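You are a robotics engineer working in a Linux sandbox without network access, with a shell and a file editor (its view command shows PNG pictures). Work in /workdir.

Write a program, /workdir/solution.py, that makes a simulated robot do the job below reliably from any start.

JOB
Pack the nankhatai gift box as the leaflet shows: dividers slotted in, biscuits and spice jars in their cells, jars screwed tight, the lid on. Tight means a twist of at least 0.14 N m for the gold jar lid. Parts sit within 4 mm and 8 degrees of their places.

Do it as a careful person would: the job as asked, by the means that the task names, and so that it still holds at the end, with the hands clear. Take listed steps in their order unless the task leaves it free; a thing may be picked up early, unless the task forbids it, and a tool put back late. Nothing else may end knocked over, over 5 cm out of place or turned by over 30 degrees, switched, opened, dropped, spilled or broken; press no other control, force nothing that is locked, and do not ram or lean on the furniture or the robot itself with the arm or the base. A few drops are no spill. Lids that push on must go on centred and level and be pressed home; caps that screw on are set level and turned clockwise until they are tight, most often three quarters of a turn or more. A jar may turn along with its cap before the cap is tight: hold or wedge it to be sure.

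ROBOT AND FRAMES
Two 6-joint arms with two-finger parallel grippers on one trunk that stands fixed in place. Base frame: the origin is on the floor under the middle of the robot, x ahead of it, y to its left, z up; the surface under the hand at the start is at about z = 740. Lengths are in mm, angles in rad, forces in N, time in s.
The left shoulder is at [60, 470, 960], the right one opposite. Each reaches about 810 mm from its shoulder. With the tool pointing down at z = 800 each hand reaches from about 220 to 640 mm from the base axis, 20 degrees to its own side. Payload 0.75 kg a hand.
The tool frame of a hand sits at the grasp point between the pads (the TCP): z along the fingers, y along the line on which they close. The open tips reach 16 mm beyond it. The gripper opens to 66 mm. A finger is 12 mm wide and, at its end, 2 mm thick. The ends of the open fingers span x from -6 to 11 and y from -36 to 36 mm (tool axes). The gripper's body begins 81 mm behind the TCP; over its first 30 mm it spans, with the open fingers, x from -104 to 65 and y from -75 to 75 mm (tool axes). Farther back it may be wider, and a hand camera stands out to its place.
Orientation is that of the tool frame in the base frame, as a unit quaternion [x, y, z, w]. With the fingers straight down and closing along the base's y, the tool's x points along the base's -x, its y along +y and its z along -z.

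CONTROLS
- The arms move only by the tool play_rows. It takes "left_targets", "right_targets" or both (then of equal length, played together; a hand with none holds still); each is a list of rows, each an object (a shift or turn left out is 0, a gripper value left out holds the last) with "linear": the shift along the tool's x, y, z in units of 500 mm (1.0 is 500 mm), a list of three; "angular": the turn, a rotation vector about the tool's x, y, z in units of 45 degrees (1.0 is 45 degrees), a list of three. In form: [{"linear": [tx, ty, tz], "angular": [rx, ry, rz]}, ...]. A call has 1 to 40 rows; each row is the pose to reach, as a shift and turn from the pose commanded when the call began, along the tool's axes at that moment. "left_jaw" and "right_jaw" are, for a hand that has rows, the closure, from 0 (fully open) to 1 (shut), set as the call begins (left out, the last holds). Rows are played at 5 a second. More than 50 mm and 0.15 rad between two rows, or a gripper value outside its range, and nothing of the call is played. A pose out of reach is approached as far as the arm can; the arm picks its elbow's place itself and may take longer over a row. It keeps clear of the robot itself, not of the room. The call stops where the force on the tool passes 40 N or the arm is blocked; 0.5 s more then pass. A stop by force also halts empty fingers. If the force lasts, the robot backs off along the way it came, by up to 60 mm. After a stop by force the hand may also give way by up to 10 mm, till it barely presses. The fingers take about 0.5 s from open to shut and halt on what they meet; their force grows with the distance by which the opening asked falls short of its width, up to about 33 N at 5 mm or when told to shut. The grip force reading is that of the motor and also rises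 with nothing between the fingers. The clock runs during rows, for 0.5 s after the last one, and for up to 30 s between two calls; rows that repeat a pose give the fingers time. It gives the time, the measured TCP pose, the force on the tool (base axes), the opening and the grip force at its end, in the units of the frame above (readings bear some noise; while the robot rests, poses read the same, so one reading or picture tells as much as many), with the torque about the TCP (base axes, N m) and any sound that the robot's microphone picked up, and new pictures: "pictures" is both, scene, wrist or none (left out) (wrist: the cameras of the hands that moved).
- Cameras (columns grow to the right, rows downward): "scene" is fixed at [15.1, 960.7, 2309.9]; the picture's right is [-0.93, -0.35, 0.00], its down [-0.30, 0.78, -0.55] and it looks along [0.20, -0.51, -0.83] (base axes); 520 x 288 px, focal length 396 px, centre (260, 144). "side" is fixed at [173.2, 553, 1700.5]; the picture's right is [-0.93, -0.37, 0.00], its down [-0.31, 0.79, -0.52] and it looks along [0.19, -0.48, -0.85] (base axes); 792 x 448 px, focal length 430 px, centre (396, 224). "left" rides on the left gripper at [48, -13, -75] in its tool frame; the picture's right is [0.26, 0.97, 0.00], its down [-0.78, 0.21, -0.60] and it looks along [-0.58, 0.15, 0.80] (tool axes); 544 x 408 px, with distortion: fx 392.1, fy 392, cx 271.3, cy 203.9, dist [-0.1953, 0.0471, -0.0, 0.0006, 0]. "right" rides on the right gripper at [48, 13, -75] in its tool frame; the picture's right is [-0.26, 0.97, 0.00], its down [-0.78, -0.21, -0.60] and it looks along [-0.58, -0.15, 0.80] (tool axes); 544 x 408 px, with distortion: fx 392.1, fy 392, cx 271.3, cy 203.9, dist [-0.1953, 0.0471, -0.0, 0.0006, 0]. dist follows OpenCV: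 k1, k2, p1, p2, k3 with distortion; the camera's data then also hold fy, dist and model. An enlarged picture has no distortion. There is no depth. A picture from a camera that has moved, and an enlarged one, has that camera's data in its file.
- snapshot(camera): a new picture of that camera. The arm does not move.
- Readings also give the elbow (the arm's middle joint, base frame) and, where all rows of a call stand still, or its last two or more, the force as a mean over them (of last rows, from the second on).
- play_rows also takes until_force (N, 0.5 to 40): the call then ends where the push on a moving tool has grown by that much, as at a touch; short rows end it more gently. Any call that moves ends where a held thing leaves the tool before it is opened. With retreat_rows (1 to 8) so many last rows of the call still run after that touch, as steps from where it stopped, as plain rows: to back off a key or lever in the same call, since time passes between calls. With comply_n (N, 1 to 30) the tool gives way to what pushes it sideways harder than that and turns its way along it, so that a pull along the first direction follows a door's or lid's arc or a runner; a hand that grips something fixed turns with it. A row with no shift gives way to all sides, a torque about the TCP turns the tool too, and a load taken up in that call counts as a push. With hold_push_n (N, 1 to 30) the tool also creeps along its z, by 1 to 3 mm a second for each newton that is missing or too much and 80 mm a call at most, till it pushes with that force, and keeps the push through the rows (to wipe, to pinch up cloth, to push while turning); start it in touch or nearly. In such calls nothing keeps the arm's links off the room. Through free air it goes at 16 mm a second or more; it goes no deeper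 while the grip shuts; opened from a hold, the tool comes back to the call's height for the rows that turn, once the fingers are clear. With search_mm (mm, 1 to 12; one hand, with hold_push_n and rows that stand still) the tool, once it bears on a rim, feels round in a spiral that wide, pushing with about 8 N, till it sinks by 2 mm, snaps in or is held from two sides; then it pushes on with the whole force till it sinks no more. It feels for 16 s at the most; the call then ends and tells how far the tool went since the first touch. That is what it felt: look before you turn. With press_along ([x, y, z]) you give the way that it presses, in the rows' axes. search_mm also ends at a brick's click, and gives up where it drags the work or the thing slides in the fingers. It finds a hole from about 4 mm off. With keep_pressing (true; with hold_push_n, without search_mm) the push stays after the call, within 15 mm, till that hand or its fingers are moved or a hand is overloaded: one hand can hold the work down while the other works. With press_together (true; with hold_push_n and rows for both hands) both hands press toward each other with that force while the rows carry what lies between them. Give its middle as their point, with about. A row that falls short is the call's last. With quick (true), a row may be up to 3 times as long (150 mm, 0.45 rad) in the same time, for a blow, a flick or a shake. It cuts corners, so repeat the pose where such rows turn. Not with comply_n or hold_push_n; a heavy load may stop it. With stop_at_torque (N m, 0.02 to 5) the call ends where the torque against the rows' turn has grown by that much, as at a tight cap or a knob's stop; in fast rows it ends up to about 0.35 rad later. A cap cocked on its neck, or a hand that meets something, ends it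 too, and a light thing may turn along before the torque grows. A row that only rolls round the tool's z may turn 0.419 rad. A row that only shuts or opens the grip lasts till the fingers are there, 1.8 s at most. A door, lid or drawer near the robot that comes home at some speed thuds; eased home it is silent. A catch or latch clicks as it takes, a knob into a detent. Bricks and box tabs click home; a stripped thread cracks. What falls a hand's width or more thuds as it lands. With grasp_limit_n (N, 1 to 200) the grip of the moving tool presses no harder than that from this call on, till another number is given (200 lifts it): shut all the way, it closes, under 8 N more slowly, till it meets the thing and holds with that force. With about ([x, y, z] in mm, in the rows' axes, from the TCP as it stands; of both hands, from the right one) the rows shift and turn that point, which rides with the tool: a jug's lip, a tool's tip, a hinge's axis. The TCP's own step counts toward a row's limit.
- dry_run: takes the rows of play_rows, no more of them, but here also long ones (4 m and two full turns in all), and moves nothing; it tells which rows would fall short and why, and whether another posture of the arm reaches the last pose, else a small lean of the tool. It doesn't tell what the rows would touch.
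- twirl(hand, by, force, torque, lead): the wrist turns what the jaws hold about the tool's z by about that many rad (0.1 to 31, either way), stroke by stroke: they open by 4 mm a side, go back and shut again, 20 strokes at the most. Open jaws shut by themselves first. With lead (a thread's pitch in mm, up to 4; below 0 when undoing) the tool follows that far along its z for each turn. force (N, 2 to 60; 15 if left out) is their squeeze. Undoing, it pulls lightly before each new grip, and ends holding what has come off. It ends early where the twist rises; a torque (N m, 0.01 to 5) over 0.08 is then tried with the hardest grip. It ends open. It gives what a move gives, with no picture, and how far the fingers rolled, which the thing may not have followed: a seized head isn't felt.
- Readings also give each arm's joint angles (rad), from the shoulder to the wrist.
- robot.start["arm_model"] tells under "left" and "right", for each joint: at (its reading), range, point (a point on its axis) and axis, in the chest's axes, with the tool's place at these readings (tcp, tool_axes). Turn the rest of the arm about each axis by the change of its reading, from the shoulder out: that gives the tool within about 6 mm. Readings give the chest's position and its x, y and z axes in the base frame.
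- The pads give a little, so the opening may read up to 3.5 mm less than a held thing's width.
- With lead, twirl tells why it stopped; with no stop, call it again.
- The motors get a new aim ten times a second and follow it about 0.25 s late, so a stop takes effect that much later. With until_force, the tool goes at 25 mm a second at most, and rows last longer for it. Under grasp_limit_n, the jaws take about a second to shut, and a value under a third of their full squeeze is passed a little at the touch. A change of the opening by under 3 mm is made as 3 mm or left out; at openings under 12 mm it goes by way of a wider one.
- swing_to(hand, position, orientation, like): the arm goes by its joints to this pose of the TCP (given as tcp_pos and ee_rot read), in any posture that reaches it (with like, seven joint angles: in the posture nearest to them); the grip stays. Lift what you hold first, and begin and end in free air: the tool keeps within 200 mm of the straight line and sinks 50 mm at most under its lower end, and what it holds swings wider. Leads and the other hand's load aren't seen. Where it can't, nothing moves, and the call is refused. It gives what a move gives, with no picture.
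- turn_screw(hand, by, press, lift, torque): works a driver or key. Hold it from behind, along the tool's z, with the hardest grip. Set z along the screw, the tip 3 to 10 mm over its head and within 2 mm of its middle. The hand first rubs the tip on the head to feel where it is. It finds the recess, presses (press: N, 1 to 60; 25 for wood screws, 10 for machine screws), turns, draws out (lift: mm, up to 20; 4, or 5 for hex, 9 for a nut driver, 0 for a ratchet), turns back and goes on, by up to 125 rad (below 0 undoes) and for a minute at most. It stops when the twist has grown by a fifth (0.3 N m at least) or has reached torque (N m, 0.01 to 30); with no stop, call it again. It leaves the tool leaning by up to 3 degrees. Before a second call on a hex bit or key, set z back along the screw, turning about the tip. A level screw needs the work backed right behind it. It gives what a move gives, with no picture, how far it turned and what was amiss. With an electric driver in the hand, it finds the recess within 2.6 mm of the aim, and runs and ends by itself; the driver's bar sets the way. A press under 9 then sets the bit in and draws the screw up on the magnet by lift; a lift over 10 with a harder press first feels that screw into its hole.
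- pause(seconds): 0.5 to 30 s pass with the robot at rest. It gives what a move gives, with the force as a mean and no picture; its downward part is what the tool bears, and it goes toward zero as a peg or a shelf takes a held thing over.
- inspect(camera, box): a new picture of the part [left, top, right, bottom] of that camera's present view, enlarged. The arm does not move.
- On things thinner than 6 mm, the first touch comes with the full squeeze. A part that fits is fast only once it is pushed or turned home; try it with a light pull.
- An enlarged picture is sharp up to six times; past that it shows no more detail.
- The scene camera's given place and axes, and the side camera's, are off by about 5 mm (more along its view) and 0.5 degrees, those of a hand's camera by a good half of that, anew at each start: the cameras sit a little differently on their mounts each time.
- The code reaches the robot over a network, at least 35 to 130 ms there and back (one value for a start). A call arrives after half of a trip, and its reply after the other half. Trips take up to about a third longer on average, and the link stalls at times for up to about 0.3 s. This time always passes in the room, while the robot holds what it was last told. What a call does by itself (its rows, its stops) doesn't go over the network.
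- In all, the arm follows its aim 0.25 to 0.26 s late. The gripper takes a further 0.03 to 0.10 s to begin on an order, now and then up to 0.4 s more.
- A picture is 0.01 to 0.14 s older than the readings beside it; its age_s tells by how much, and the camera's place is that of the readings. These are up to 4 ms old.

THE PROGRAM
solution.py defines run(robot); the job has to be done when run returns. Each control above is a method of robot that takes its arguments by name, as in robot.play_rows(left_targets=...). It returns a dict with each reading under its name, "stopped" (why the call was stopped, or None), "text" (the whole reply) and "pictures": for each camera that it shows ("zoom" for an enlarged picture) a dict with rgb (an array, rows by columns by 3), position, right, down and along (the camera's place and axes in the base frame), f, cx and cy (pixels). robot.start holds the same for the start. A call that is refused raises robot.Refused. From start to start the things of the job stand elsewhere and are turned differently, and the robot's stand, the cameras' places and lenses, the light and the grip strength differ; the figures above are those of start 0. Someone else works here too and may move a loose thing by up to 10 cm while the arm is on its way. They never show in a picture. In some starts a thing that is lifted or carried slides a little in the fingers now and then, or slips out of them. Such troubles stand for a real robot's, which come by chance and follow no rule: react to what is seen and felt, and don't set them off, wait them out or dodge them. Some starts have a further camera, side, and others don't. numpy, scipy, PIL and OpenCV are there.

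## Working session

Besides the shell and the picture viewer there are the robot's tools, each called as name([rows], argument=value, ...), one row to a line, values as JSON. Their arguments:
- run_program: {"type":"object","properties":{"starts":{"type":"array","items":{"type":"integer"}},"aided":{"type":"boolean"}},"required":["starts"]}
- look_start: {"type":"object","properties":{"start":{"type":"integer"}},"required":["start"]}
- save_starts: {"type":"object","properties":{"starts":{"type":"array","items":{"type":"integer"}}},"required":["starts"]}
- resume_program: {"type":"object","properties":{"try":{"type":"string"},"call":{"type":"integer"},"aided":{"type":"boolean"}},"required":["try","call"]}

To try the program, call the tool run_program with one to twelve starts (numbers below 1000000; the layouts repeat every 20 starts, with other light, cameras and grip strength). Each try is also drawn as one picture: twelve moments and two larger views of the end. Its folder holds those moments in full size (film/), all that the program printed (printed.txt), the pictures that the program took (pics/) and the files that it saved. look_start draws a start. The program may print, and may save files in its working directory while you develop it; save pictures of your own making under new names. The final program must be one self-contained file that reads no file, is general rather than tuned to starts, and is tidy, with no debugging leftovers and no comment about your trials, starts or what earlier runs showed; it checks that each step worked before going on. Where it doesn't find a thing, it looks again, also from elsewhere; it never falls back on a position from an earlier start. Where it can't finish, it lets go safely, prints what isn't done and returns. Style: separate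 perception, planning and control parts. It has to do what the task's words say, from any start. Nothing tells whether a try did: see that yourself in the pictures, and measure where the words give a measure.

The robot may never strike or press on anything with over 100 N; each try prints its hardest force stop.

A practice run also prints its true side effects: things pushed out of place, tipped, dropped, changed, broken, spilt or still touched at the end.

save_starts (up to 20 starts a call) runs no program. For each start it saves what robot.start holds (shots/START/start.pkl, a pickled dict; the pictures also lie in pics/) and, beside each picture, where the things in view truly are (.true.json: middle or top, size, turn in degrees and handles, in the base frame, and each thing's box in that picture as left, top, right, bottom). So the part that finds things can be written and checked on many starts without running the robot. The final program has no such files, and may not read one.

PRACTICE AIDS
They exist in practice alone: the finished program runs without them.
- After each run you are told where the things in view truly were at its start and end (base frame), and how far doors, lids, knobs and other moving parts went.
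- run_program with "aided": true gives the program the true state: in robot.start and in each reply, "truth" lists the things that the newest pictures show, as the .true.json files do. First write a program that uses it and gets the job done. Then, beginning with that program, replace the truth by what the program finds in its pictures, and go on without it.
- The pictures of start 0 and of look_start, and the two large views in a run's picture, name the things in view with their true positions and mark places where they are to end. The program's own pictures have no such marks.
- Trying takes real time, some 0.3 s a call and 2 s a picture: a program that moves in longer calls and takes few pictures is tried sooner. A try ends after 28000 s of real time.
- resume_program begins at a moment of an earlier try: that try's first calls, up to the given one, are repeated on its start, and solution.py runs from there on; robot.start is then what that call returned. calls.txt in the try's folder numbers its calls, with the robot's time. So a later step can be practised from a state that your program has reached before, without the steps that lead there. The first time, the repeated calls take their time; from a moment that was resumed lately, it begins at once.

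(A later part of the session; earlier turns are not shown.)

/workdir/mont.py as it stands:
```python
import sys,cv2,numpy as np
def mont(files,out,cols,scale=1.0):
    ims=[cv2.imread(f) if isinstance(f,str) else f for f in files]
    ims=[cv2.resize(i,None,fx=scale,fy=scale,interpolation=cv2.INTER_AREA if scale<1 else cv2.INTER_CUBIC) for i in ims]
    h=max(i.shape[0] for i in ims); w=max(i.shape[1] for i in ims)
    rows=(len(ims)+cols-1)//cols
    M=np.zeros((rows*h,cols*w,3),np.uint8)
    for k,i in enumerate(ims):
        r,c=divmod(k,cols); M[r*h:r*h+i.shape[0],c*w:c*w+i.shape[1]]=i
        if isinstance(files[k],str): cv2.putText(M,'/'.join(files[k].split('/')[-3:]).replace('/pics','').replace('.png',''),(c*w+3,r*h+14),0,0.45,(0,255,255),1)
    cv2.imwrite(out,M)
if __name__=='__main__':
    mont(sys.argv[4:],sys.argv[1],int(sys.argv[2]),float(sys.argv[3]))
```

View /workdir/v/a.png

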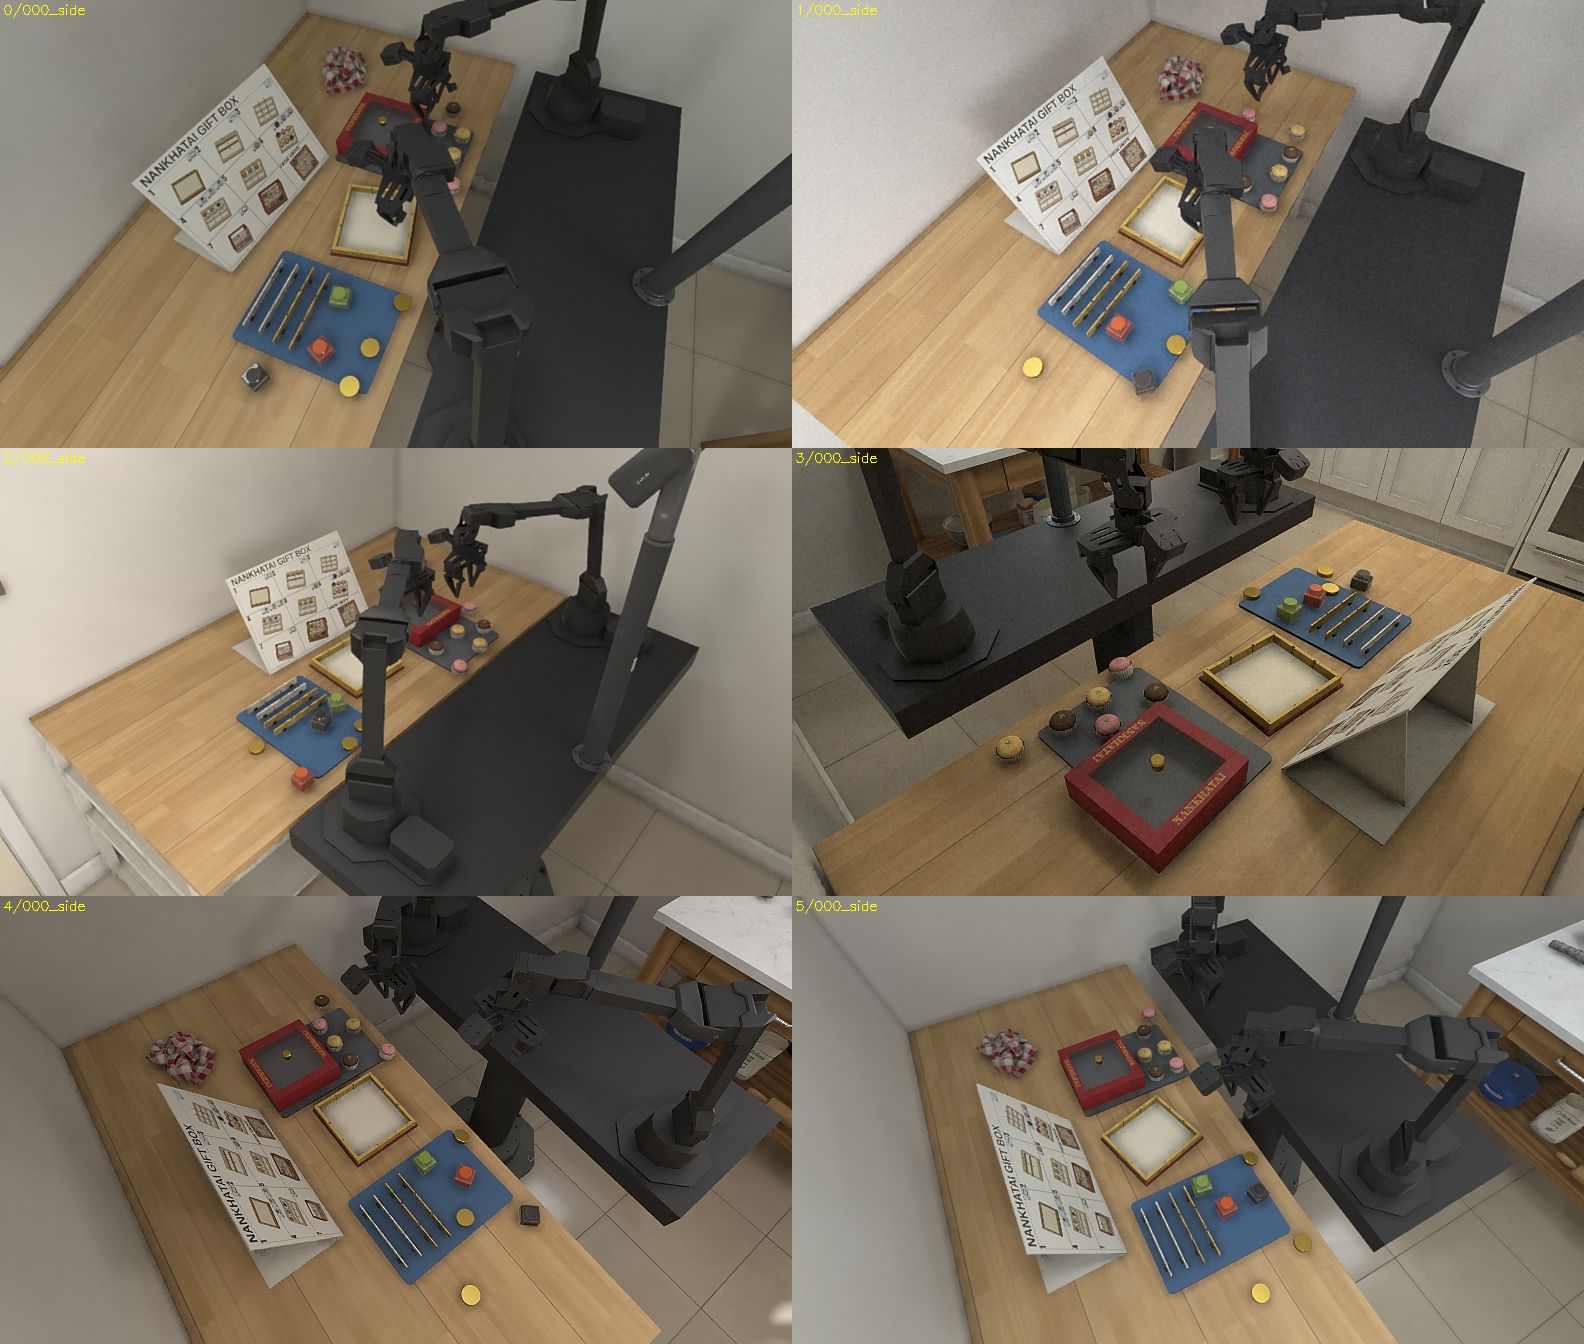

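```bash
cd /workdir; cat > show_truth2.py <<'E'
import json,pickle,glob
for s in range(20):
    T={}
    st=pickle.load(open(f'shots/{s}/start.pkl','rb'))
    print('== ',s, 'side' in st['pictures'], st['pictures']['scene']['position'], st['pictures']['scene']['f'])
    for f in glob.glob(f'shots/{s}/pics/*.true.json'):
        for t in json.load(open(f))['things']:
            T[(t['name'],tuple(t['centre']))]=t
    o=''
    for k in sorted(T):
        t=T[k]; n=t['name'].replace('square ','').replace(' biscuit case','').replace('divider','').replace('gift ','').replace(' jar','')
        o+='%s(%d,%d,%d|%s%s) '%(n,*t['centre'],int(t['yaw']) if 'biscuit' not in t['name'] else '', '' if t['tilt'] in (0,180) else ' T%d'%t['tilt'])
    if s>=7: print(o)
E
python3 show_truth2.py; python3 mont.py v/a.png 4 0.9 $(for i in $(seq 0 19); do echo shots/$i/pics/000_scene.png; done)
```

```text
==  0 True [  15.1  960.7 2309.9] 395.6
==  1 True [-207.2 1199.1 1945.9] 395.6
==  2 True [ 160.8  741.7 1475.4] 305.4
==  3 True [-477.3  907.3 2114. ] 395.6
==  4 True [  64.5 -647.8 2001.8] 386.3
==  5 True [-413.  1120.9 2110.9] 395.6
==  6 True [ 160.6  557.8 1673.7] 284.8
==  7 True [-338.7  806.7 1802.3] 395.6
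cardamom(315,-157,764|) cardamom(488,-340,756|) cocoa(322,-247,764|) cocoa(385,-80,764|) box(467,108,753|-97) box lid(533,-155,786|-87) gold lid(513,551,746|103) long (480,400,758|-90) long (520,400,758|-90) rose(306,-71,764|) rose(392,-244,764|) short (560,400,758|-90) short (600,400,758|-90) clove(435,541,766|172 T11) pistachio(401,265,767|2 T15) saffron(332,574,762|-2) 
==  8 True [-490.1 1155.4 1852.6] 395.6
cardamom(317,-205,764|) cardamom(387,-205,764|) cocoa(294,-298,764|) cocoa(387,-123,764|) box(433,73,753|-159) box lid(532,-205,786|-90) gold lid(385,499,746|-70) long (480,350,758|-90) long (520,350,758|-90) rose(317,-123,764|) rose(445,-373,756|) short (560,350,758|-90) short (600,350,758|-90) clove(316,346,770|108) pistachio(410,270,770|-90) saffron(396,354,770|147) 
==  9 True [-231.9  927.4 1566.3] 395.6
cardamom(331,-237,764|) cardamom(401,-239,764|) cocoa(401,-324,764|) cocoa(404,-157,764|) box(495,24,753|-88) box lid(546,-244,786|-92) gold lid(298,364,754|140) long (480,300,758|-90) long (520,300,758|-90) rose(334,-155,764|) rose(426,-434,756|) short (560,300,758|-90) short (600,300,758|-90) clove(435,446,766|-164 T11) pistachio(400,185,770|169) saffron(394,353,770|165) 
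==  10 True [ 919.4 -660.4 1460.7] 315.4
cardamom(334,-339,764|) cardamom(356,-523,756|) cocoa(387,-273,764|) cocoa(485,-511,756|) box(486,-90,753|-81) box lid(532,-355,786|-90) gold lid(344,298,754|-97) long (480,200,758|-90) long (520,200,758|-90) rose(317,-273,764|) rose(387,-437,764|) short (560,200,758|-90) short (600,200,758|-90) clove(450,353,762|-4) pistachio(421,85,770|-80) saffron(431,272,770|34) 
==  11 True [   9.6  904.  1390.9] 389.6
cardamom(307,-234,764|) cardamom(317,-155,764|) cocoa(318,-311,756|) cocoa(387,-73,764|) box(452,110,753|-11) box lid(545,-127,786|178) gold lid(330,480,754|90) long (480,400,758|-90) long (520,400,758|-90) rose(291,-70,764|) rose(496,-339,756|) short (560,400,758|-90) short (600,400,758|-90) clove(410,480,770|-90) pistachio(391,298,770|118) saffron(449,578,762|173) 
==  12 True [ 875.8  449.6 1670.1] 274.1
cardamom(317,-255,764|) cardamom(387,-255,764|) cocoa(385,-349,764|) cocoa(431,-136,764|) box(466,42,753|-86) box lid(554,-335,785|-76 T3) gold lid(311,450,746|91) long (480,300,758|-90) long (520,300,758|-90) rose(317,-439,756|) rose(317,-173,764|) short (560,300,758|-90) short (600,300,758|-90) clove(435,398,770|-96) pistachio(418,238,770|-96) saffron(367,318,770|-8) 
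==  13 True [ 684.5  883.8 1460. ] 284.8
cardamom(294,-181,764|) cardamom(385,-183,764|) cocoa(301,-278,764|) cocoa(391,-101,764|) box(465,86,753|-90) box lid(530,-193,786|-94) gold lid(299,407,754|-78) long (480,350,758|-90) long (520,350,758|-90) rose(321,-97,764|) rose(382,-373,756|) short (560,350,758|-90) short (600,350,758|-90) clove(410,430,770|-90) pistachio(292,331,770|178) saffron(428,346,770|-72) 
==  14 True [ 653.9 -657.5 1622.8] 305.8
cardamom(317,-305,764|) cardamom(467,-456,756|) cocoa(385,-419,764|) cocoa(393,-247,764|) box(454,-60,753|-178) box lid(532,-305,786|-90) gold lid(382,343,754|20) long (476,240,758|-91) long (516,239,758|-91) rose(306,-230,764|) rose(310,-482,756|) short (556,238,758|-91) short (596,237,758|-91) clove(457,402,762|85) pistachio(421,144,770|137) saffron(296,401,762|34) 
==  15 True [  48.3  535.9 1648. ] 267.1
cardamom(372,-191,764|) cardamom(442,-196,764|) cocoa(356,-309,764|) cocoa(448,-115,764|) box(597,98,753|-90) box lid(586,-207,786|-94) gold lid(485,473,753|-167 T22) long (530,350,758|-90) long (570,350,758|-90) rose(378,-109,764|) rose(520,-361,756|) short (610,350,758|-90) short (650,350,758|-90) clove(483,369,770|-75) pistachio(463,294,770|-11) saffron(361,507,762|129) 
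==  16 True [-157.9 1075.2 2182.9] 395.6
cardamom(349,-325,764|) cardamom(367,-205,764|) cocoa(437,-123,764|) cocoa(502,-368,756|) box(533,95,753|6) box lid(582,-205,786|-90) gold lid(544,499,746|60) long (530,350,758|-90) long (570,350,758|-90) rose(331,-129,763| T21) rose(437,-287,764|) short (610,350,758|-90) short (650,350,758|-90) clove(460,430,770|-90) pistachio(326,418,767|-91 T16) saffron(385,505,762|34) 
==  17 True [ 467.   917.1 1809.2] 357.4
cardamom(374,-336,764|) cardamom(444,-338,764|) cocoa(423,-529,756|) cocoa(446,-256,764|) box(454,-64,753|14) box lid(589,-343,786|-92) gold lid(473,405,746|-56) long (530,200,758|-90) long (570,200,758|-90) rose(376,-254,764|) rose(402,-428,764|) short (610,200,758|-90) short (650,200,758|-90) clove(547,353,762|-83) pistachio(460,120,770|-90) saffron(469,248,770|-79) 
==  18 True [ 116.2  806.6 1393.2] 294.4
cardamom(404,-284,764|) cardamom(507,-384,756|) cocoa(420,-380,756|) cocoa(487,-123,764|) box(595,75,753|-90) box lid(643,-149,785|-91 T3) gold lid(401,374,754|72) long (580,350,758|-90) long (620,350,758|-90) rose(379,-139,763| T20) rose(638,-316,764|) short (660,350,758|-90) short (700,350,758|-90) clove(533,382,770|-91) pistachio(500,218,767|-97 T16) saffron(617,500,764|111 T6) 
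==  19 True [ 896.8  726.8 1870.7] 370.7
cardamom(313,-260,764|) cardamom(386,-239,764|) cocoa(385,-157,764|) cocoa(441,-404,756|) box(477,35,753|-94) box lid(531,-236,786|-89) gold lid(399,454,746|-109) long (480,300,758|-90) long (520,300,758|-90) rose(315,-158,764|) rose(347,-373,762| T19) short (560,300,758|-90) short (600,300,758|-90) clove(316,438,766|176 T13) pistachio(424,197,770|44) saffron(403,379,770|81) 
```

View /workdir/v/a.png

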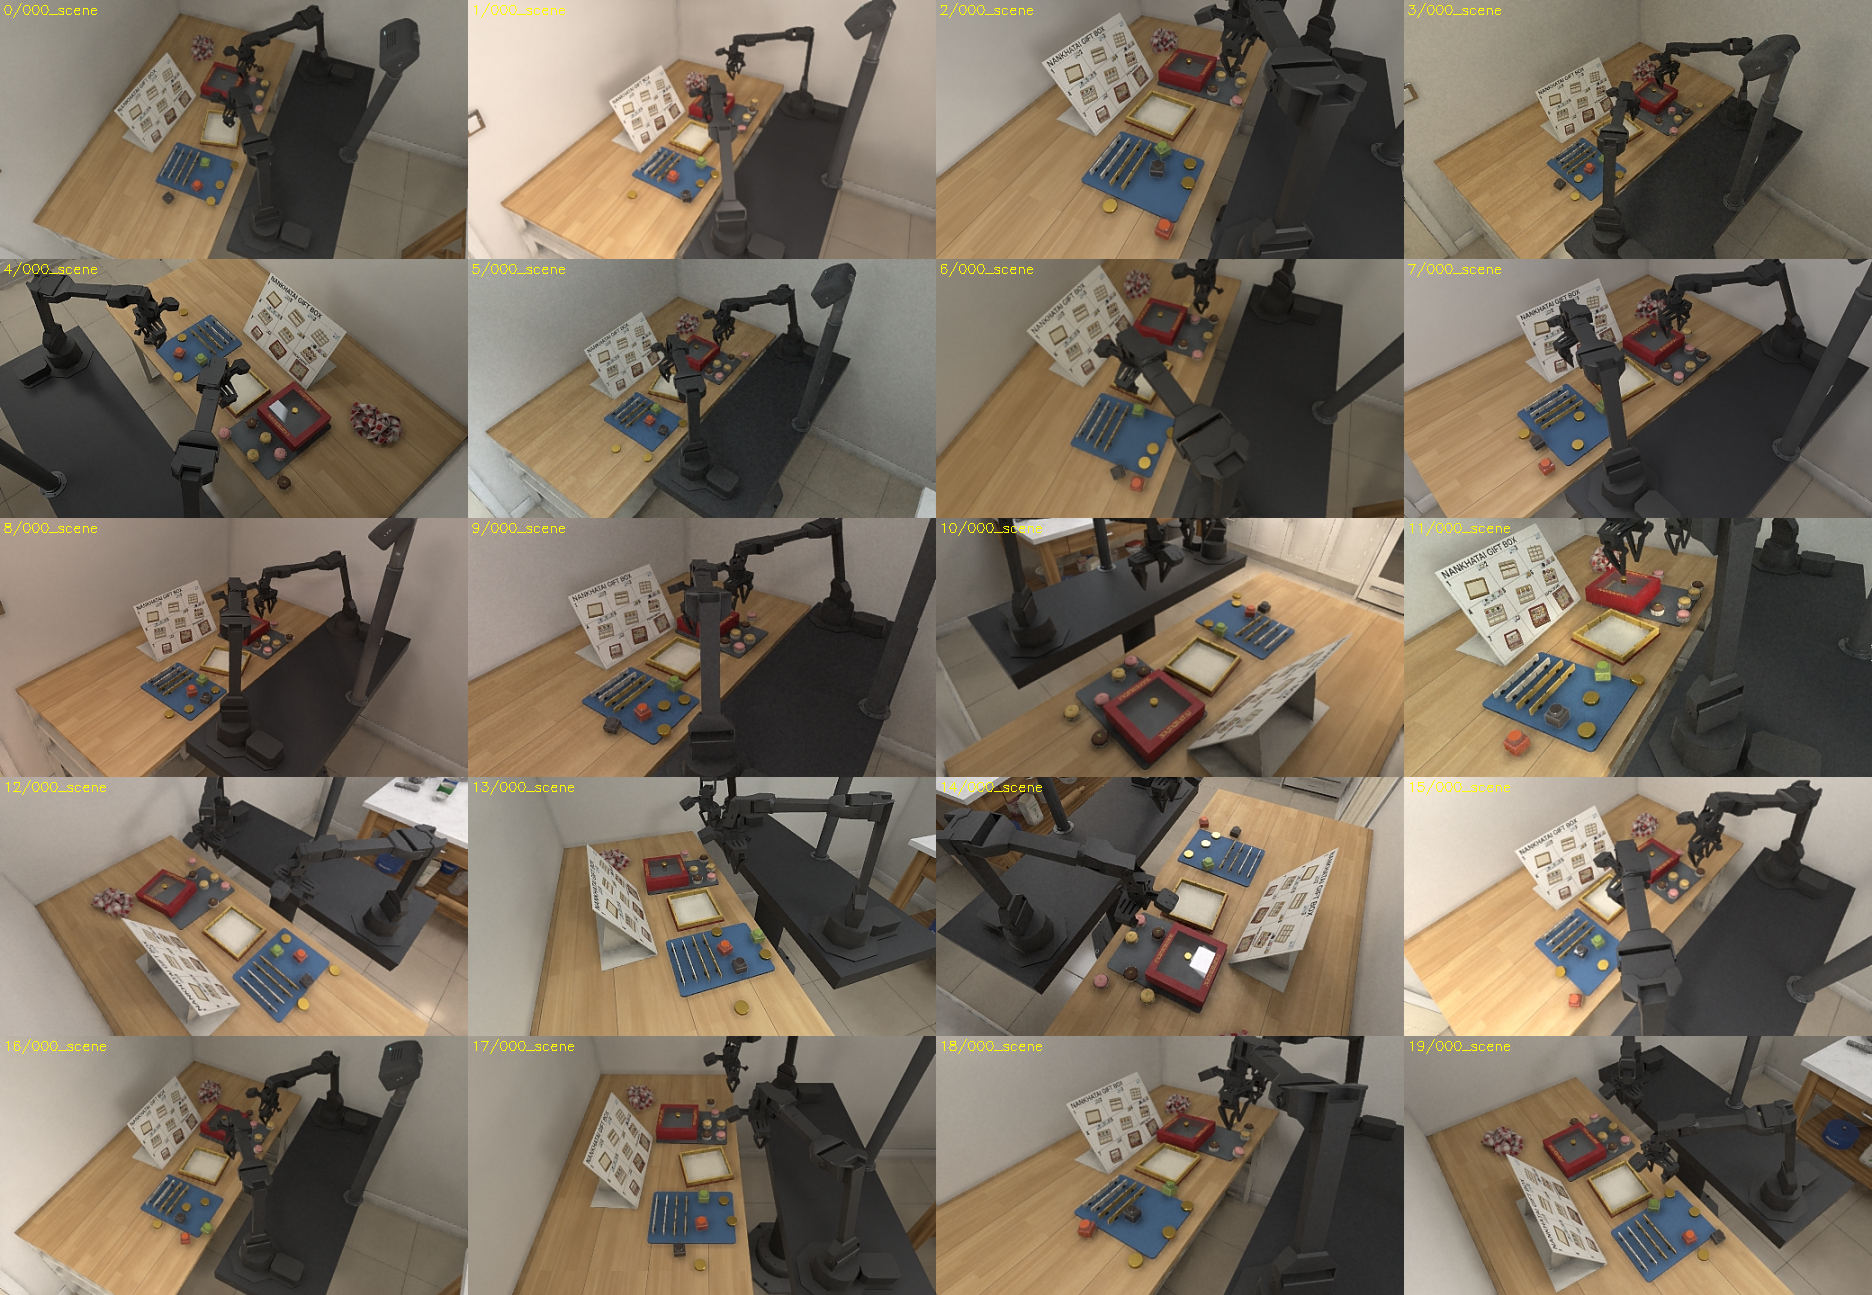

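```bash
cd /workdir; cat > solution.py <<'E'
import numpy as np, cv2
from scipy.spatial.transform import Rotation as Rot
def run(robot):
    print([m for m in dir(robot) if not m.startswith('_')])
    st=robot.start
    print(st.keys())
    print(st.get('truth'))
    r=robot.inspect(camera='side',box=[220,75,385,230])
    print({k:(v if k!='rgb' else v.shape) for k,v in r['pictures']['zoom'].items()})
    print(r['text'])
    r=robot.inspect(camera='scene',box=[110,20,250,150])
    r=robot.inspect(camera='left',box=[0,200,272,408])
    print({k:(v if k!='rgb' else v.shape) for k,v in r['pictures']['zoom'].items()})
    r=robot.inspect(camera='right',box=[272,200,544,408])
    r=robot.inspect(camera='left',box=[0,0,544,408])
    print({k:(v if k!='rgb' else v.shape) for k,v in r['pictures']['zoom'].items()})
    r=robot.snapshot(camera='left')
    print(r['text'])
    print(r.keys())
E
```

```text
(no output)
```

run_program(starts=[2], aided=true)

```text
start 2: the program ran to its end; ended at 1 s after 6 calls; force stops 0; side effects: none; picture: runs/002_start2/film.png
truly, at the start (base frame, mm): gift box middle [524.0, 40.0, 753.0], turned 177.0 degrees; long divider middle [480.0, 300.0, 758.0], turned -90.0 degrees; long divider middle [520.0, 300.0, 758.0], turned -90.0 degrees; short divider middle [560.0, 300.0, 758.0], turned -90.0 degrees; short divider middle [600.0, 300.0, 758.0], turned -90.0 degrees; square saffron jar middle [310.0, 452.0, 762.0], turned -90.0 degrees; square pistachio jar middle [433.0, 212.0, 770.0], turned 151.0 degrees; square clove jar middle [413.0, 289.0, 770.0], turned 18.0 degrees; cardamom biscuit case middle [388.0, -284.0, 764.0], turned 73.0 degrees; rose biscuit case middle [277.0, -144.0, 762.0],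 turned 40.0 degrees; cocoa biscuit case middle [342.0, -363.0, 764.0], turned 77.0 degrees; cocoa biscuit case middle [387.0, -173.0, 764.0], turned -90.0 degrees; rose biscuit case middle [445.0, -425.0, 756.0], turned 7.0 degrees; cardamom biscuit case middle [295.0, -272.0, 764.0], turned -123.0 degrees; gift box lid middle [532.0, -255.0, 786.0], turned -90.0 degrees; gold jar lid middle [485.0, 453.0, 746.0], turned -129.0 degrees
truly, at the end (base frame, mm): gift box middle [524.0, 40.0, 753.0], turned 177.0 degrees; long divider middle [480.0, 300.0, 758.0], turned -90.0 degrees; long divider middle [520.0, 300.0, 758.0], turned -90.0 degrees; short divider middle [560.0, 300.0, 758.0], turned -90.0 degrees; short divider middle [600.0, 300.0, 758.0], turned -90.0 degrees; square saffron jar middle [310.0, 452.0, 762.0], turned -90.0 degrees; square pistachio jar middle [433.0, 212.0, 770.0], turned 151.0 degrees; square clove jar middle [413.0, 289.0, 770.0], turned 18.0 degrees; cardamom biscuit case middle [388.0, -284.0, 764.0], turned 73.0 degrees; rose biscuit case middle [277.0, -144.0, 762.0], turned 40.0 degrees; cocoa biscuit case middle [342.0, -363.0, 764.0], turned 77.0 degrees; cocoa biscuit case middle [387.0, -173.0, 764.0], turned -90.0 degrees; rose biscuit case middle [445.0, -425.0, 756.0], turned 7.0 degrees; cardamom biscuit case middle [295.0, -272.0, 764.0], turned -123.0 degrees; gift box lid middle [532.0, -255.0, 786.0], turned -90.0 degrees; gold jar lid middle [485.0, 453.0, 746.0], turned -129.0 degrees
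{'name': 'square saffron jar', 'centre': [310.0, 452.0, 762.0], 'size': [46.0, 46.0, 44.0], 'yaw': -90.0, 'tilt': 0, 'foot_top_z': [740.0, 784.0]}, {'name': 'square pistachio jar', 'centre': [433.0, 212.0, 770.0], 'size': [46.0, 46.0, 44.0], 'yaw': 151.0, 'tilt': 0, 'foot_top_z': [748.0, 792.0]}, {'name': 'square clove jar', 'centre': [413.0, 289.0, 770.0], 'size': [46.0, 46.0, 44.0], 'yaw': 18.0, 'tilt': 0, 'foot_top_z': [748.0, 792.0]}, {'name': 'cardamom biscuit case', 'centre': [388.0, -284.0, 764.0], 'size': [49.0, 49.0, 33.0], 'yaw': 73.0, 'tilt': 0, 'foot_top_z': [748.0, 781.0]}, {'name': 'rose biscuit case', 'centre': [277.0, -144.0, 762.0], 'size': [49.0, 49.0, 33.0], 'yaw': 40.0, 'tilt': 18, 'foot_top_z': [736.0, 788.0]}, {'name': 'cocoa biscuit case', 'centre': [342.0, -363.0, 764.0], 'size': [49.0, 49.0, 33.0], 'yaw': 77.0, 'tilt': 0, 'foot_top_z': [748.0, 781.0]}, {'name': 'cocoa biscuit case', 'centre': [387.0, -173.0, 764.0], 'size': [49.0, 49.0, 33.0], 'yaw': -90.0, 'tilt': 0, 'foot_top_z': [748.0, 781.0]}, {'name': 'rose biscuit case', 'centre': [445.0, -425.0, 756.0], 'size': [49.0, 49.0, 33.0], 'yaw': 7.0, 'tilt': 0, 'foot_top_z': [740.0, 773.0]}, {'name': 'cardamom biscuit case', 'centre': [295.0, -272.0, 764.0], 'size': [49.0, 49.0, 33.0], 'yaw': -123.0, 'tilt': 0, 'foot_top_z': [748.0, 781.0]}, {'name': 'gift box lid', 'centre': [532.0, -255.0, 786.0], 'size': [211.0, 196.0, 76.0], 'yaw': -90.0, 'tilt': 0, 'foot_top_z': [748.0, 824.0]}, {'name': 'gold jar lid', 'centre': [485.0, 453.0, 746.0], 'size': [42.0, 42.0, 12.0], 'yaw': -129.0, 'tilt': 0, 'foot_top_z': [740.0, 752.0]}]
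{'position': array([-500.8, 1047. , 1914.1]), 'right': array([-0.7563, -0.6543,  0.    ]), 'down': array([-0.4198,  0.4852, -0.767 ]), 'along': array([ 0.5018, -0.5801, -0.6416]), 'f': 1778.8, 'cx': 666.2, 'cy': 430.7, 'age_s': 0.051, 'rgb': (448, 792, 3)}
2.89 times; it has an f, cx and cy of its own
{'position': array([ 218.5,   97.6, 1156. ]), 'right': array([-0.2531,  0.9674,  0.0144]), 'down': array([0.7805, 0.1955, 0.5938]), 'along': array([ 0.5716,  0.1616, -0.8045]), 'f': 653.8, 'cx': 538.9, 'cy': 7.1, 'age_s': 0.024, 'rgb': (410, 544, 3)}
{'position': array([ 218.5,   97.6, 1156. ]), 'right': array([-0.2531,  0.9674,  0.0143]), 'down': array([0.7805, 0.1955, 0.5938]), 'along': array([ 0.5716,  0.1616, -0.8045]), 'f': 332.1, 'cx': 271.7, 'cy': 204.5, 'age_s': 0.033, 'rgb': (410, 544, 3)}
taken
dict_keys(['stopped', 'text', 'taken', 'truth', 'pictures'])
```

```bash
cd /workdir; ls -R runs/002_start2 | head -50; cat runs/002_start2/calls.txt; head -c 900 runs/002_start2/printed.txt; cd runs/002_start2; python3 ../../mont.py ../../v/a.png 2 1 pics/00[1-5]*.png
```

```text
runs/002_start2:
calls.txt
film
film.png
pics
printed.txt
solution.py

runs/002_start2/film:
00_0s.png
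01_0s.png
02_0s.png
03_0s.png
04_0s.png
05_0s.png
06_1s.png
07_1s.png
08_1s.png
09_1s.png
10_1s.png
11_1s.png

runs/002_start2/pics:
000_left.json
000_left.png
000_right.json
000_right.png
000_scene.json
000_scene.png
000_side.json
000_side.png
001_zoom.json
001_zoom.png
002_zoom.json
002_zoom.png
003_zoom.json
003_zoom.png
004_zoom.json
004_zoom.png
005_zoom.json
005_zoom.png
006_left.json
006_left.png
1 0.1 s inspect
2 0.3 s inspect
3 0.4 s inspect
4 0.6 s inspect
5 0.7 s inspect
6 0.9 s snapshot
['Refused', 'start']
dict_keys(['stopped', 'text', 't', 'left_tcp_pos', 'left_ee_rot', 'left_ft_force', 'left_torque', 'left_finger_gap', 'left_grip_force', 'left_joint angles', 'left_elbow', 'right_tcp_pos', 'right_ee_rot', 'right_ft_force', 'right_torque', 'right_finger_gap', 'right_grip_force', 'right_joint angles', 'right_elbow', 'chest position', 'chest axes', 'truth', 'pictures', 'arm_model'])
[{'name': 'gift box', 'centre': [524.0, 40.0, 753.0], 'size': [212.0, 197.0, 27.0], 'yaw': 177.0, 'tilt': 0, 'foot_top_z': [740.0, 767.0]}, {'name': 'long divider', 'centre': [480.0, 300.0, 758.0], 'size': [192.0, 3.0, 21.0], 'yaw': -90.0, 'tilt': 0, 'foot_top_z': [748.0, 769.0]}, {'name': 'long divider', 'centre': [520.0, 300.0, 758.0], 'size': [192.0, 3.0, 21.0], 'yaw': -90.0, 'tilt': 0, 'foot_top_z': [748.0, 769.0]}, {'name': 'short divider', 'centre': [560.0, 300.0, 758.0], 'size': [177.0
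```

View /workdir/v/a.png

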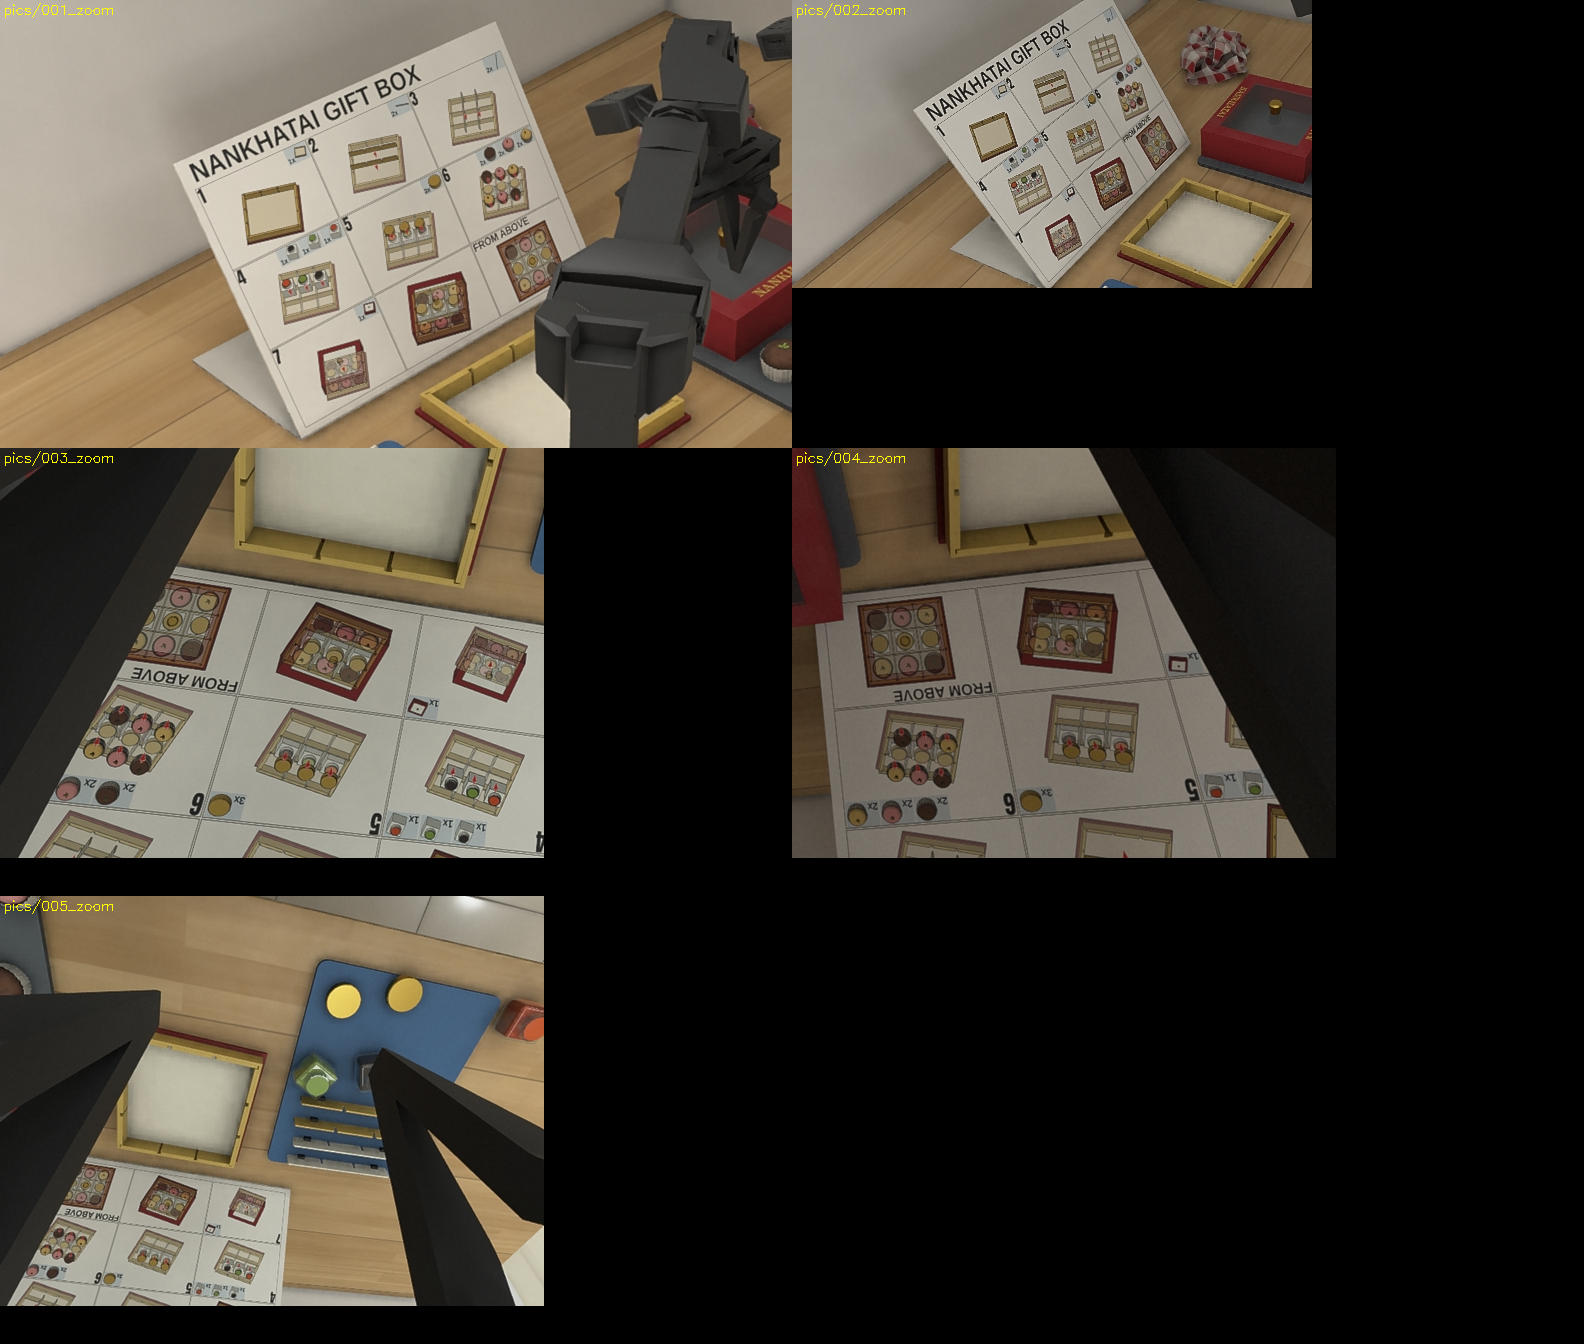

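```bash
cd /workdir; cat > lib0.py <<'E'
import numpy as np, cv2, pickle
from scipy.spatial.transform import Rotation as Rot
DOWN=np.array([[-1.,0,0],[0,1,0],[0,0,-1]])
def Rz(d): return Rot.from_euler('z',d,degrees=True).as_matrix()
def Ry(d): return Rot.from_euler('y',d,degrees=True).as_matrix()
def Rx(d): return Rot.from_euler('x',d,degrees=True).as_matrix()
class Arm:
    def __init__(s,robot,side):
        s.robot=robot; s.side=side; s.read(robot.start)
    def read(s,r):
        s.r=r
        s.p=np.array(r[s.side+'_tcp_pos']); s.R=Rot.from_quat(r[s.side+'_ee_rot']).as_matrix()
        s.gap=r[s.side+'_finger_gap']; s.f=np.array(r[s.side+'_ft_force']); s.q=np.array(r[s.side+'_joint angles'])
    def move(s,p,R=None,step=30,jaw=None,hold=1,**kw):
        R=s.R if R is None else R
        d=s.R.T@(np.array(p,float)-s.p); w=Rot.from_matrix(s.R.T@R).as_rotvec()
        n=int(max(1,np.ceil(np.linalg.norm(d)/step),np.ceil(np.linalg.norm(w)/0.12)))
        rows=[{'linear':list(d*k/n/500),'angular':list(w*k/n/(np.pi/4))} for k in list(range(1,n+1))+[n]*hold]
        a={s.side+'_targets':rows}
        if jaw is not None: a[s.side+'_jaw']=jaw
        r=s.robot.play_rows(**a,**kw); s.read(r)
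        print(s.side,'to',np.round(p,1),'err',np.round(s.p-p,1),np.round(np.degrees(Rot.from_matrix(s.R@R.T).as_rotvec()),1),'f',s.f,r['stopped'],'t',r['t'])
        return r
def project(pic,P):
    d=np.atleast_2d(P)-pic['position']
    x=d@pic['right']/(d@pic['along']); y=d@pic['down']/(d@pic['along'])
    if 'dist' in pic:
        r2=x*x+y*y; k=1+pic['dist'][0]*r2+pic['dist'][1]*r2*r2; x=x*k; y=y*k
    return np.stack([pic['f']*x+pic['cx'],pic['f']*y+pic['cy']],1)
E
cat lib0.py > solution.py; cat >> solution.py <<'E'
def run(robot):
    L=Arm(robot,'left'); Rr=Arm(robot,'right')
    r=Rr.move([350,-400,1000],DOWN)
    print(r['text'])
    r=L.move([480,100,1080],DOWN@Ry(0),pictures='wrist')
    r=L.move([480,100,1080],DOWN,pictures='wrist')
    for b in ([220,75,300,125],[280,65,360,115],[230,110,310,160],[290,100,370,150],[250,150,330,200],[310,140,390,190]):
        robot.inspect(camera='side',box=b)
    L.move([520,60,1030],Ry(-15)@DOWN,pictures='wrist')
    for b in ([120,100,260,205],[260,100,400,205],[120,200,260,305],[260,200,400,305],[120,300,260,405],[260,300,400,405]):
        robot.inspect(camera='left',box=b)
E
```

```text
(no output)
```

run_program(starts=[2])

```text
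start 2: the program ran to its end; ended at 9 s after 16 calls; force stops 0; side effects: none; picture: runs/003_start2/film.png
truly, at the start (base frame, mm): gift box middle [524.0, 40.0, 753.0], turned 177.0 degrees; long divider middle [480.0, 300.0, 758.0], turned -90.0 degrees; long divider middle [520.0, 300.0, 758.0], turned -90.0 degrees; short divider middle [560.0, 300.0, 758.0], turned -90.0 degrees; short divider middle [600.0, 300.0, 758.0], turned -90.0 degrees; square saffron jar middle [310.0, 452.0, 762.0], turned -90.0 degrees; square pistachio jar middle [433.0, 212.0, 770.0], turned 151.0 degrees; square clove jar middle [413.0, 289.0, 770.0], turned 18.0 degrees; cardamom biscuit case middle [388.0, -284.0, 764.0], turned 73.0 degrees; rose biscuit case middle [277.0, -144.0, 762.0], turned 40.0 degrees; cocoa biscuit case middle [342.0, -363.0, 764.0], turned 77.0 degrees; cocoa biscuit case middle [387.0, -173.0, 764.0], turned -90.0 degrees; rose biscuit case middle [445.0, -425.0, 756.0], turned 7.0 degrees; cardamom biscuit case middle [295.0, -272.0, 764.0], turned -123.0 degrees; gift box lid middle [532.0, -255.0, 786.0], turned -90.0 degrees; gold jar lid middle [485.0, 453.0, 746.0], turned -129.0 degrees
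truly, at the end (base frame, mm): gift box middle [524.0, 40.0, 753.0], turned 177.0 degrees; long divider middle [480.0, 300.0, 758.0], turned -90.0 degrees; long divider middle [520.0, 300.0, 758.0], turned -90.0 degrees; short divider middle [560.0, 300.0, 758.0], turned -90.0 degrees; short divider middle [600.0, 300.0, 758.0], turned -90.0 degrees; square saffron jar middle [310.0, 452.0, 762.0], turned -90.0 degrees; square pistachio jar middle [433.0, 212.0, 770.0], turned 151.0 degrees; square clove jar middle [413.0, 289.0, 770.0], turned 18.0 degrees; cardamom biscuit case middle [388.0, -284.0, 764.0], turned 73.0 degrees; rose biscuit case middle [277.0, -144.0, 762.0], turned 40.0 degrees; cocoa biscuit case middle [342.0, -363.0, 764.0], turned 77.0 degrees; cocoa biscuit case middle [387.0, -173.0, 764.0], turned -90.0 degrees; rose biscuit case middle [445.0, -425.0, 756.0], turned 7.0 degrees; cardamom biscuit case middle [295.0, -272.0, 764.0], turned -123.0 degrees; gift box lid middle [532.0, -255.0, 786.0], turned -90.0 degrees; gold jar lid middle [485.0, 453.0, 746.0], turned -129.0 degrees
right to [ 350 -400 1000] err [-0.6  0.9 -2. ] [ 0.3  0.7 -0.1] f [6.2 1.9 1.7] None t 3.0
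t: 3.0
left_tcp_pos: [266.5, 112.2, 1081.3]
left_ee_rot: [0.002, 1.0, 0.007, -0.004]
left_ft_force: [0.8, 1.8, -0.7]
left_torque: [-0.07, -0.08, -0.02]
left_finger_gap: 66.0
left_grip_force: 0.0
left_joint angles: [1.047, 0.204, 0.0, 1.236, 0.0, 1.719, 1.044]
left_elbow: [120.0, 366.9, 1241.9]
right_tcp_pos: [349.4, -399.1, 998.0]
right_ee_rot: [0.001, 1.0, 0.003, -0.006]
right_ft_force: [6.2, 1.9, 1.7]
right_torque: [-0.11, 0.24, 0.03]
right_finger_gap: 66.0
right_grip_force: 0.0
right_joint angles: [0.234, -0.171, 0.0, 1.97, 0.009, 1.353, 0.234]
right_elbow: [68.0, -467.9, 1266.2]
right joints allow a turn about the tool's z of: [2.793, -3.142]
chest position: [0.1, -0.1, 960.1]
chest axes: [[1.0, 0.0, 0.0], [0.0, 1.0, 0.0], [0.0, 0.0, 1.0]]
left to [ 480  100 1080] err [-61.8   3.7   1. ] [0.2 0.3 0.1] f [-3.1  3.6 -0.8] None t 5.0
left to [ 480  100 1080] err [-60.    1.5  -4.5] [0.3 0.5 0. ] f [ 3.1 -1.7 -1.7] None t 6.0
left to [ 520   60 1030] err [-98.8  41.8  46.9] [ 0.1 15.1  0. ] f [-2.3  2.6 -0.7] None t 7.8
```

```bash
cd /workdir/runs/003_start2; ls pics | grep png | tr '\n' ' '; python3 ../../mont.py ../../v/a.png 2 1 pics/00[4-9]_zoom.png;  python3 ../../mont.py ../../v/b.png 3 1 pics/010_left.png pics/01[1-6]_zoom.png
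```

```text
000_left.png 000_right.png 000_scene.png 000_side.png 002_left.png 003_left.png 005_zoom.png 006_zoom.png 007_zoom.png 008_zoom.png 009_zoom.png 010_zoom.png 011_left.png 012_zoom.png 013_zoom.png 014_zoom.png 015_zoom.png 016_zoom.png 017_zoom.png [ WARN:0@0.008] global loadsave.cpp:275 findDecoder imread_('pics/010_left.png'): can't open/read file: check file path/integrity
Traceback (most recent call last):
  File "/workdir/runs/003_start2/../../mont.py", line 13, in <module>
    mont(sys.argv[4:],sys.argv[1],int(sys.argv[2]),float(sys.argv[3]))
    ~~~~^^^^^^^^^^^^^^^^^^^^^^^^^^^^^^^^^^^^^^^^^^^^^^^^^^^^^^^^^^^^^^
  File "/workdir/runs/003_start2/../../mont.py", line 4, in mont
    ims=[cv2.resize(i,None,fx=scale,fy=scale,interpolation=cv2.INTER_AREA if scale<1 else cv2.INTER_CUBIC) for i in ims]
         ~~~~~~~~~~^^^^^^^^^^^^^^^^^^^^^^^^^^^^^^^^^^^^^^^^^^^^^^^^^^^^^^^^^^^^^^^^^^^^^^^^^^^^^^^^^^^^^^^
cv2.error: OpenCV(4.12.0) /io/opencv/modules/imgproc/src/resize.cpp:4208: error: (-215:Assertion failed) !ssize.empty() in function 'resize'
```

View /workdir/v/b.png

```text
The path /workdir/v/b.png does not exist. Please provide a valid path.
```

```bash
cd /workdir/runs/003_start2; python3 ../../mont.py ../../v/b.png 3 1 pics/011_left.png pics/01[2-7]_zoom.png; python3 ../../mont.py ../../v/a.png 2 1 pics/00[5-9]_zoom.png pics/010_zoom.png
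```

```text
(no output)
```

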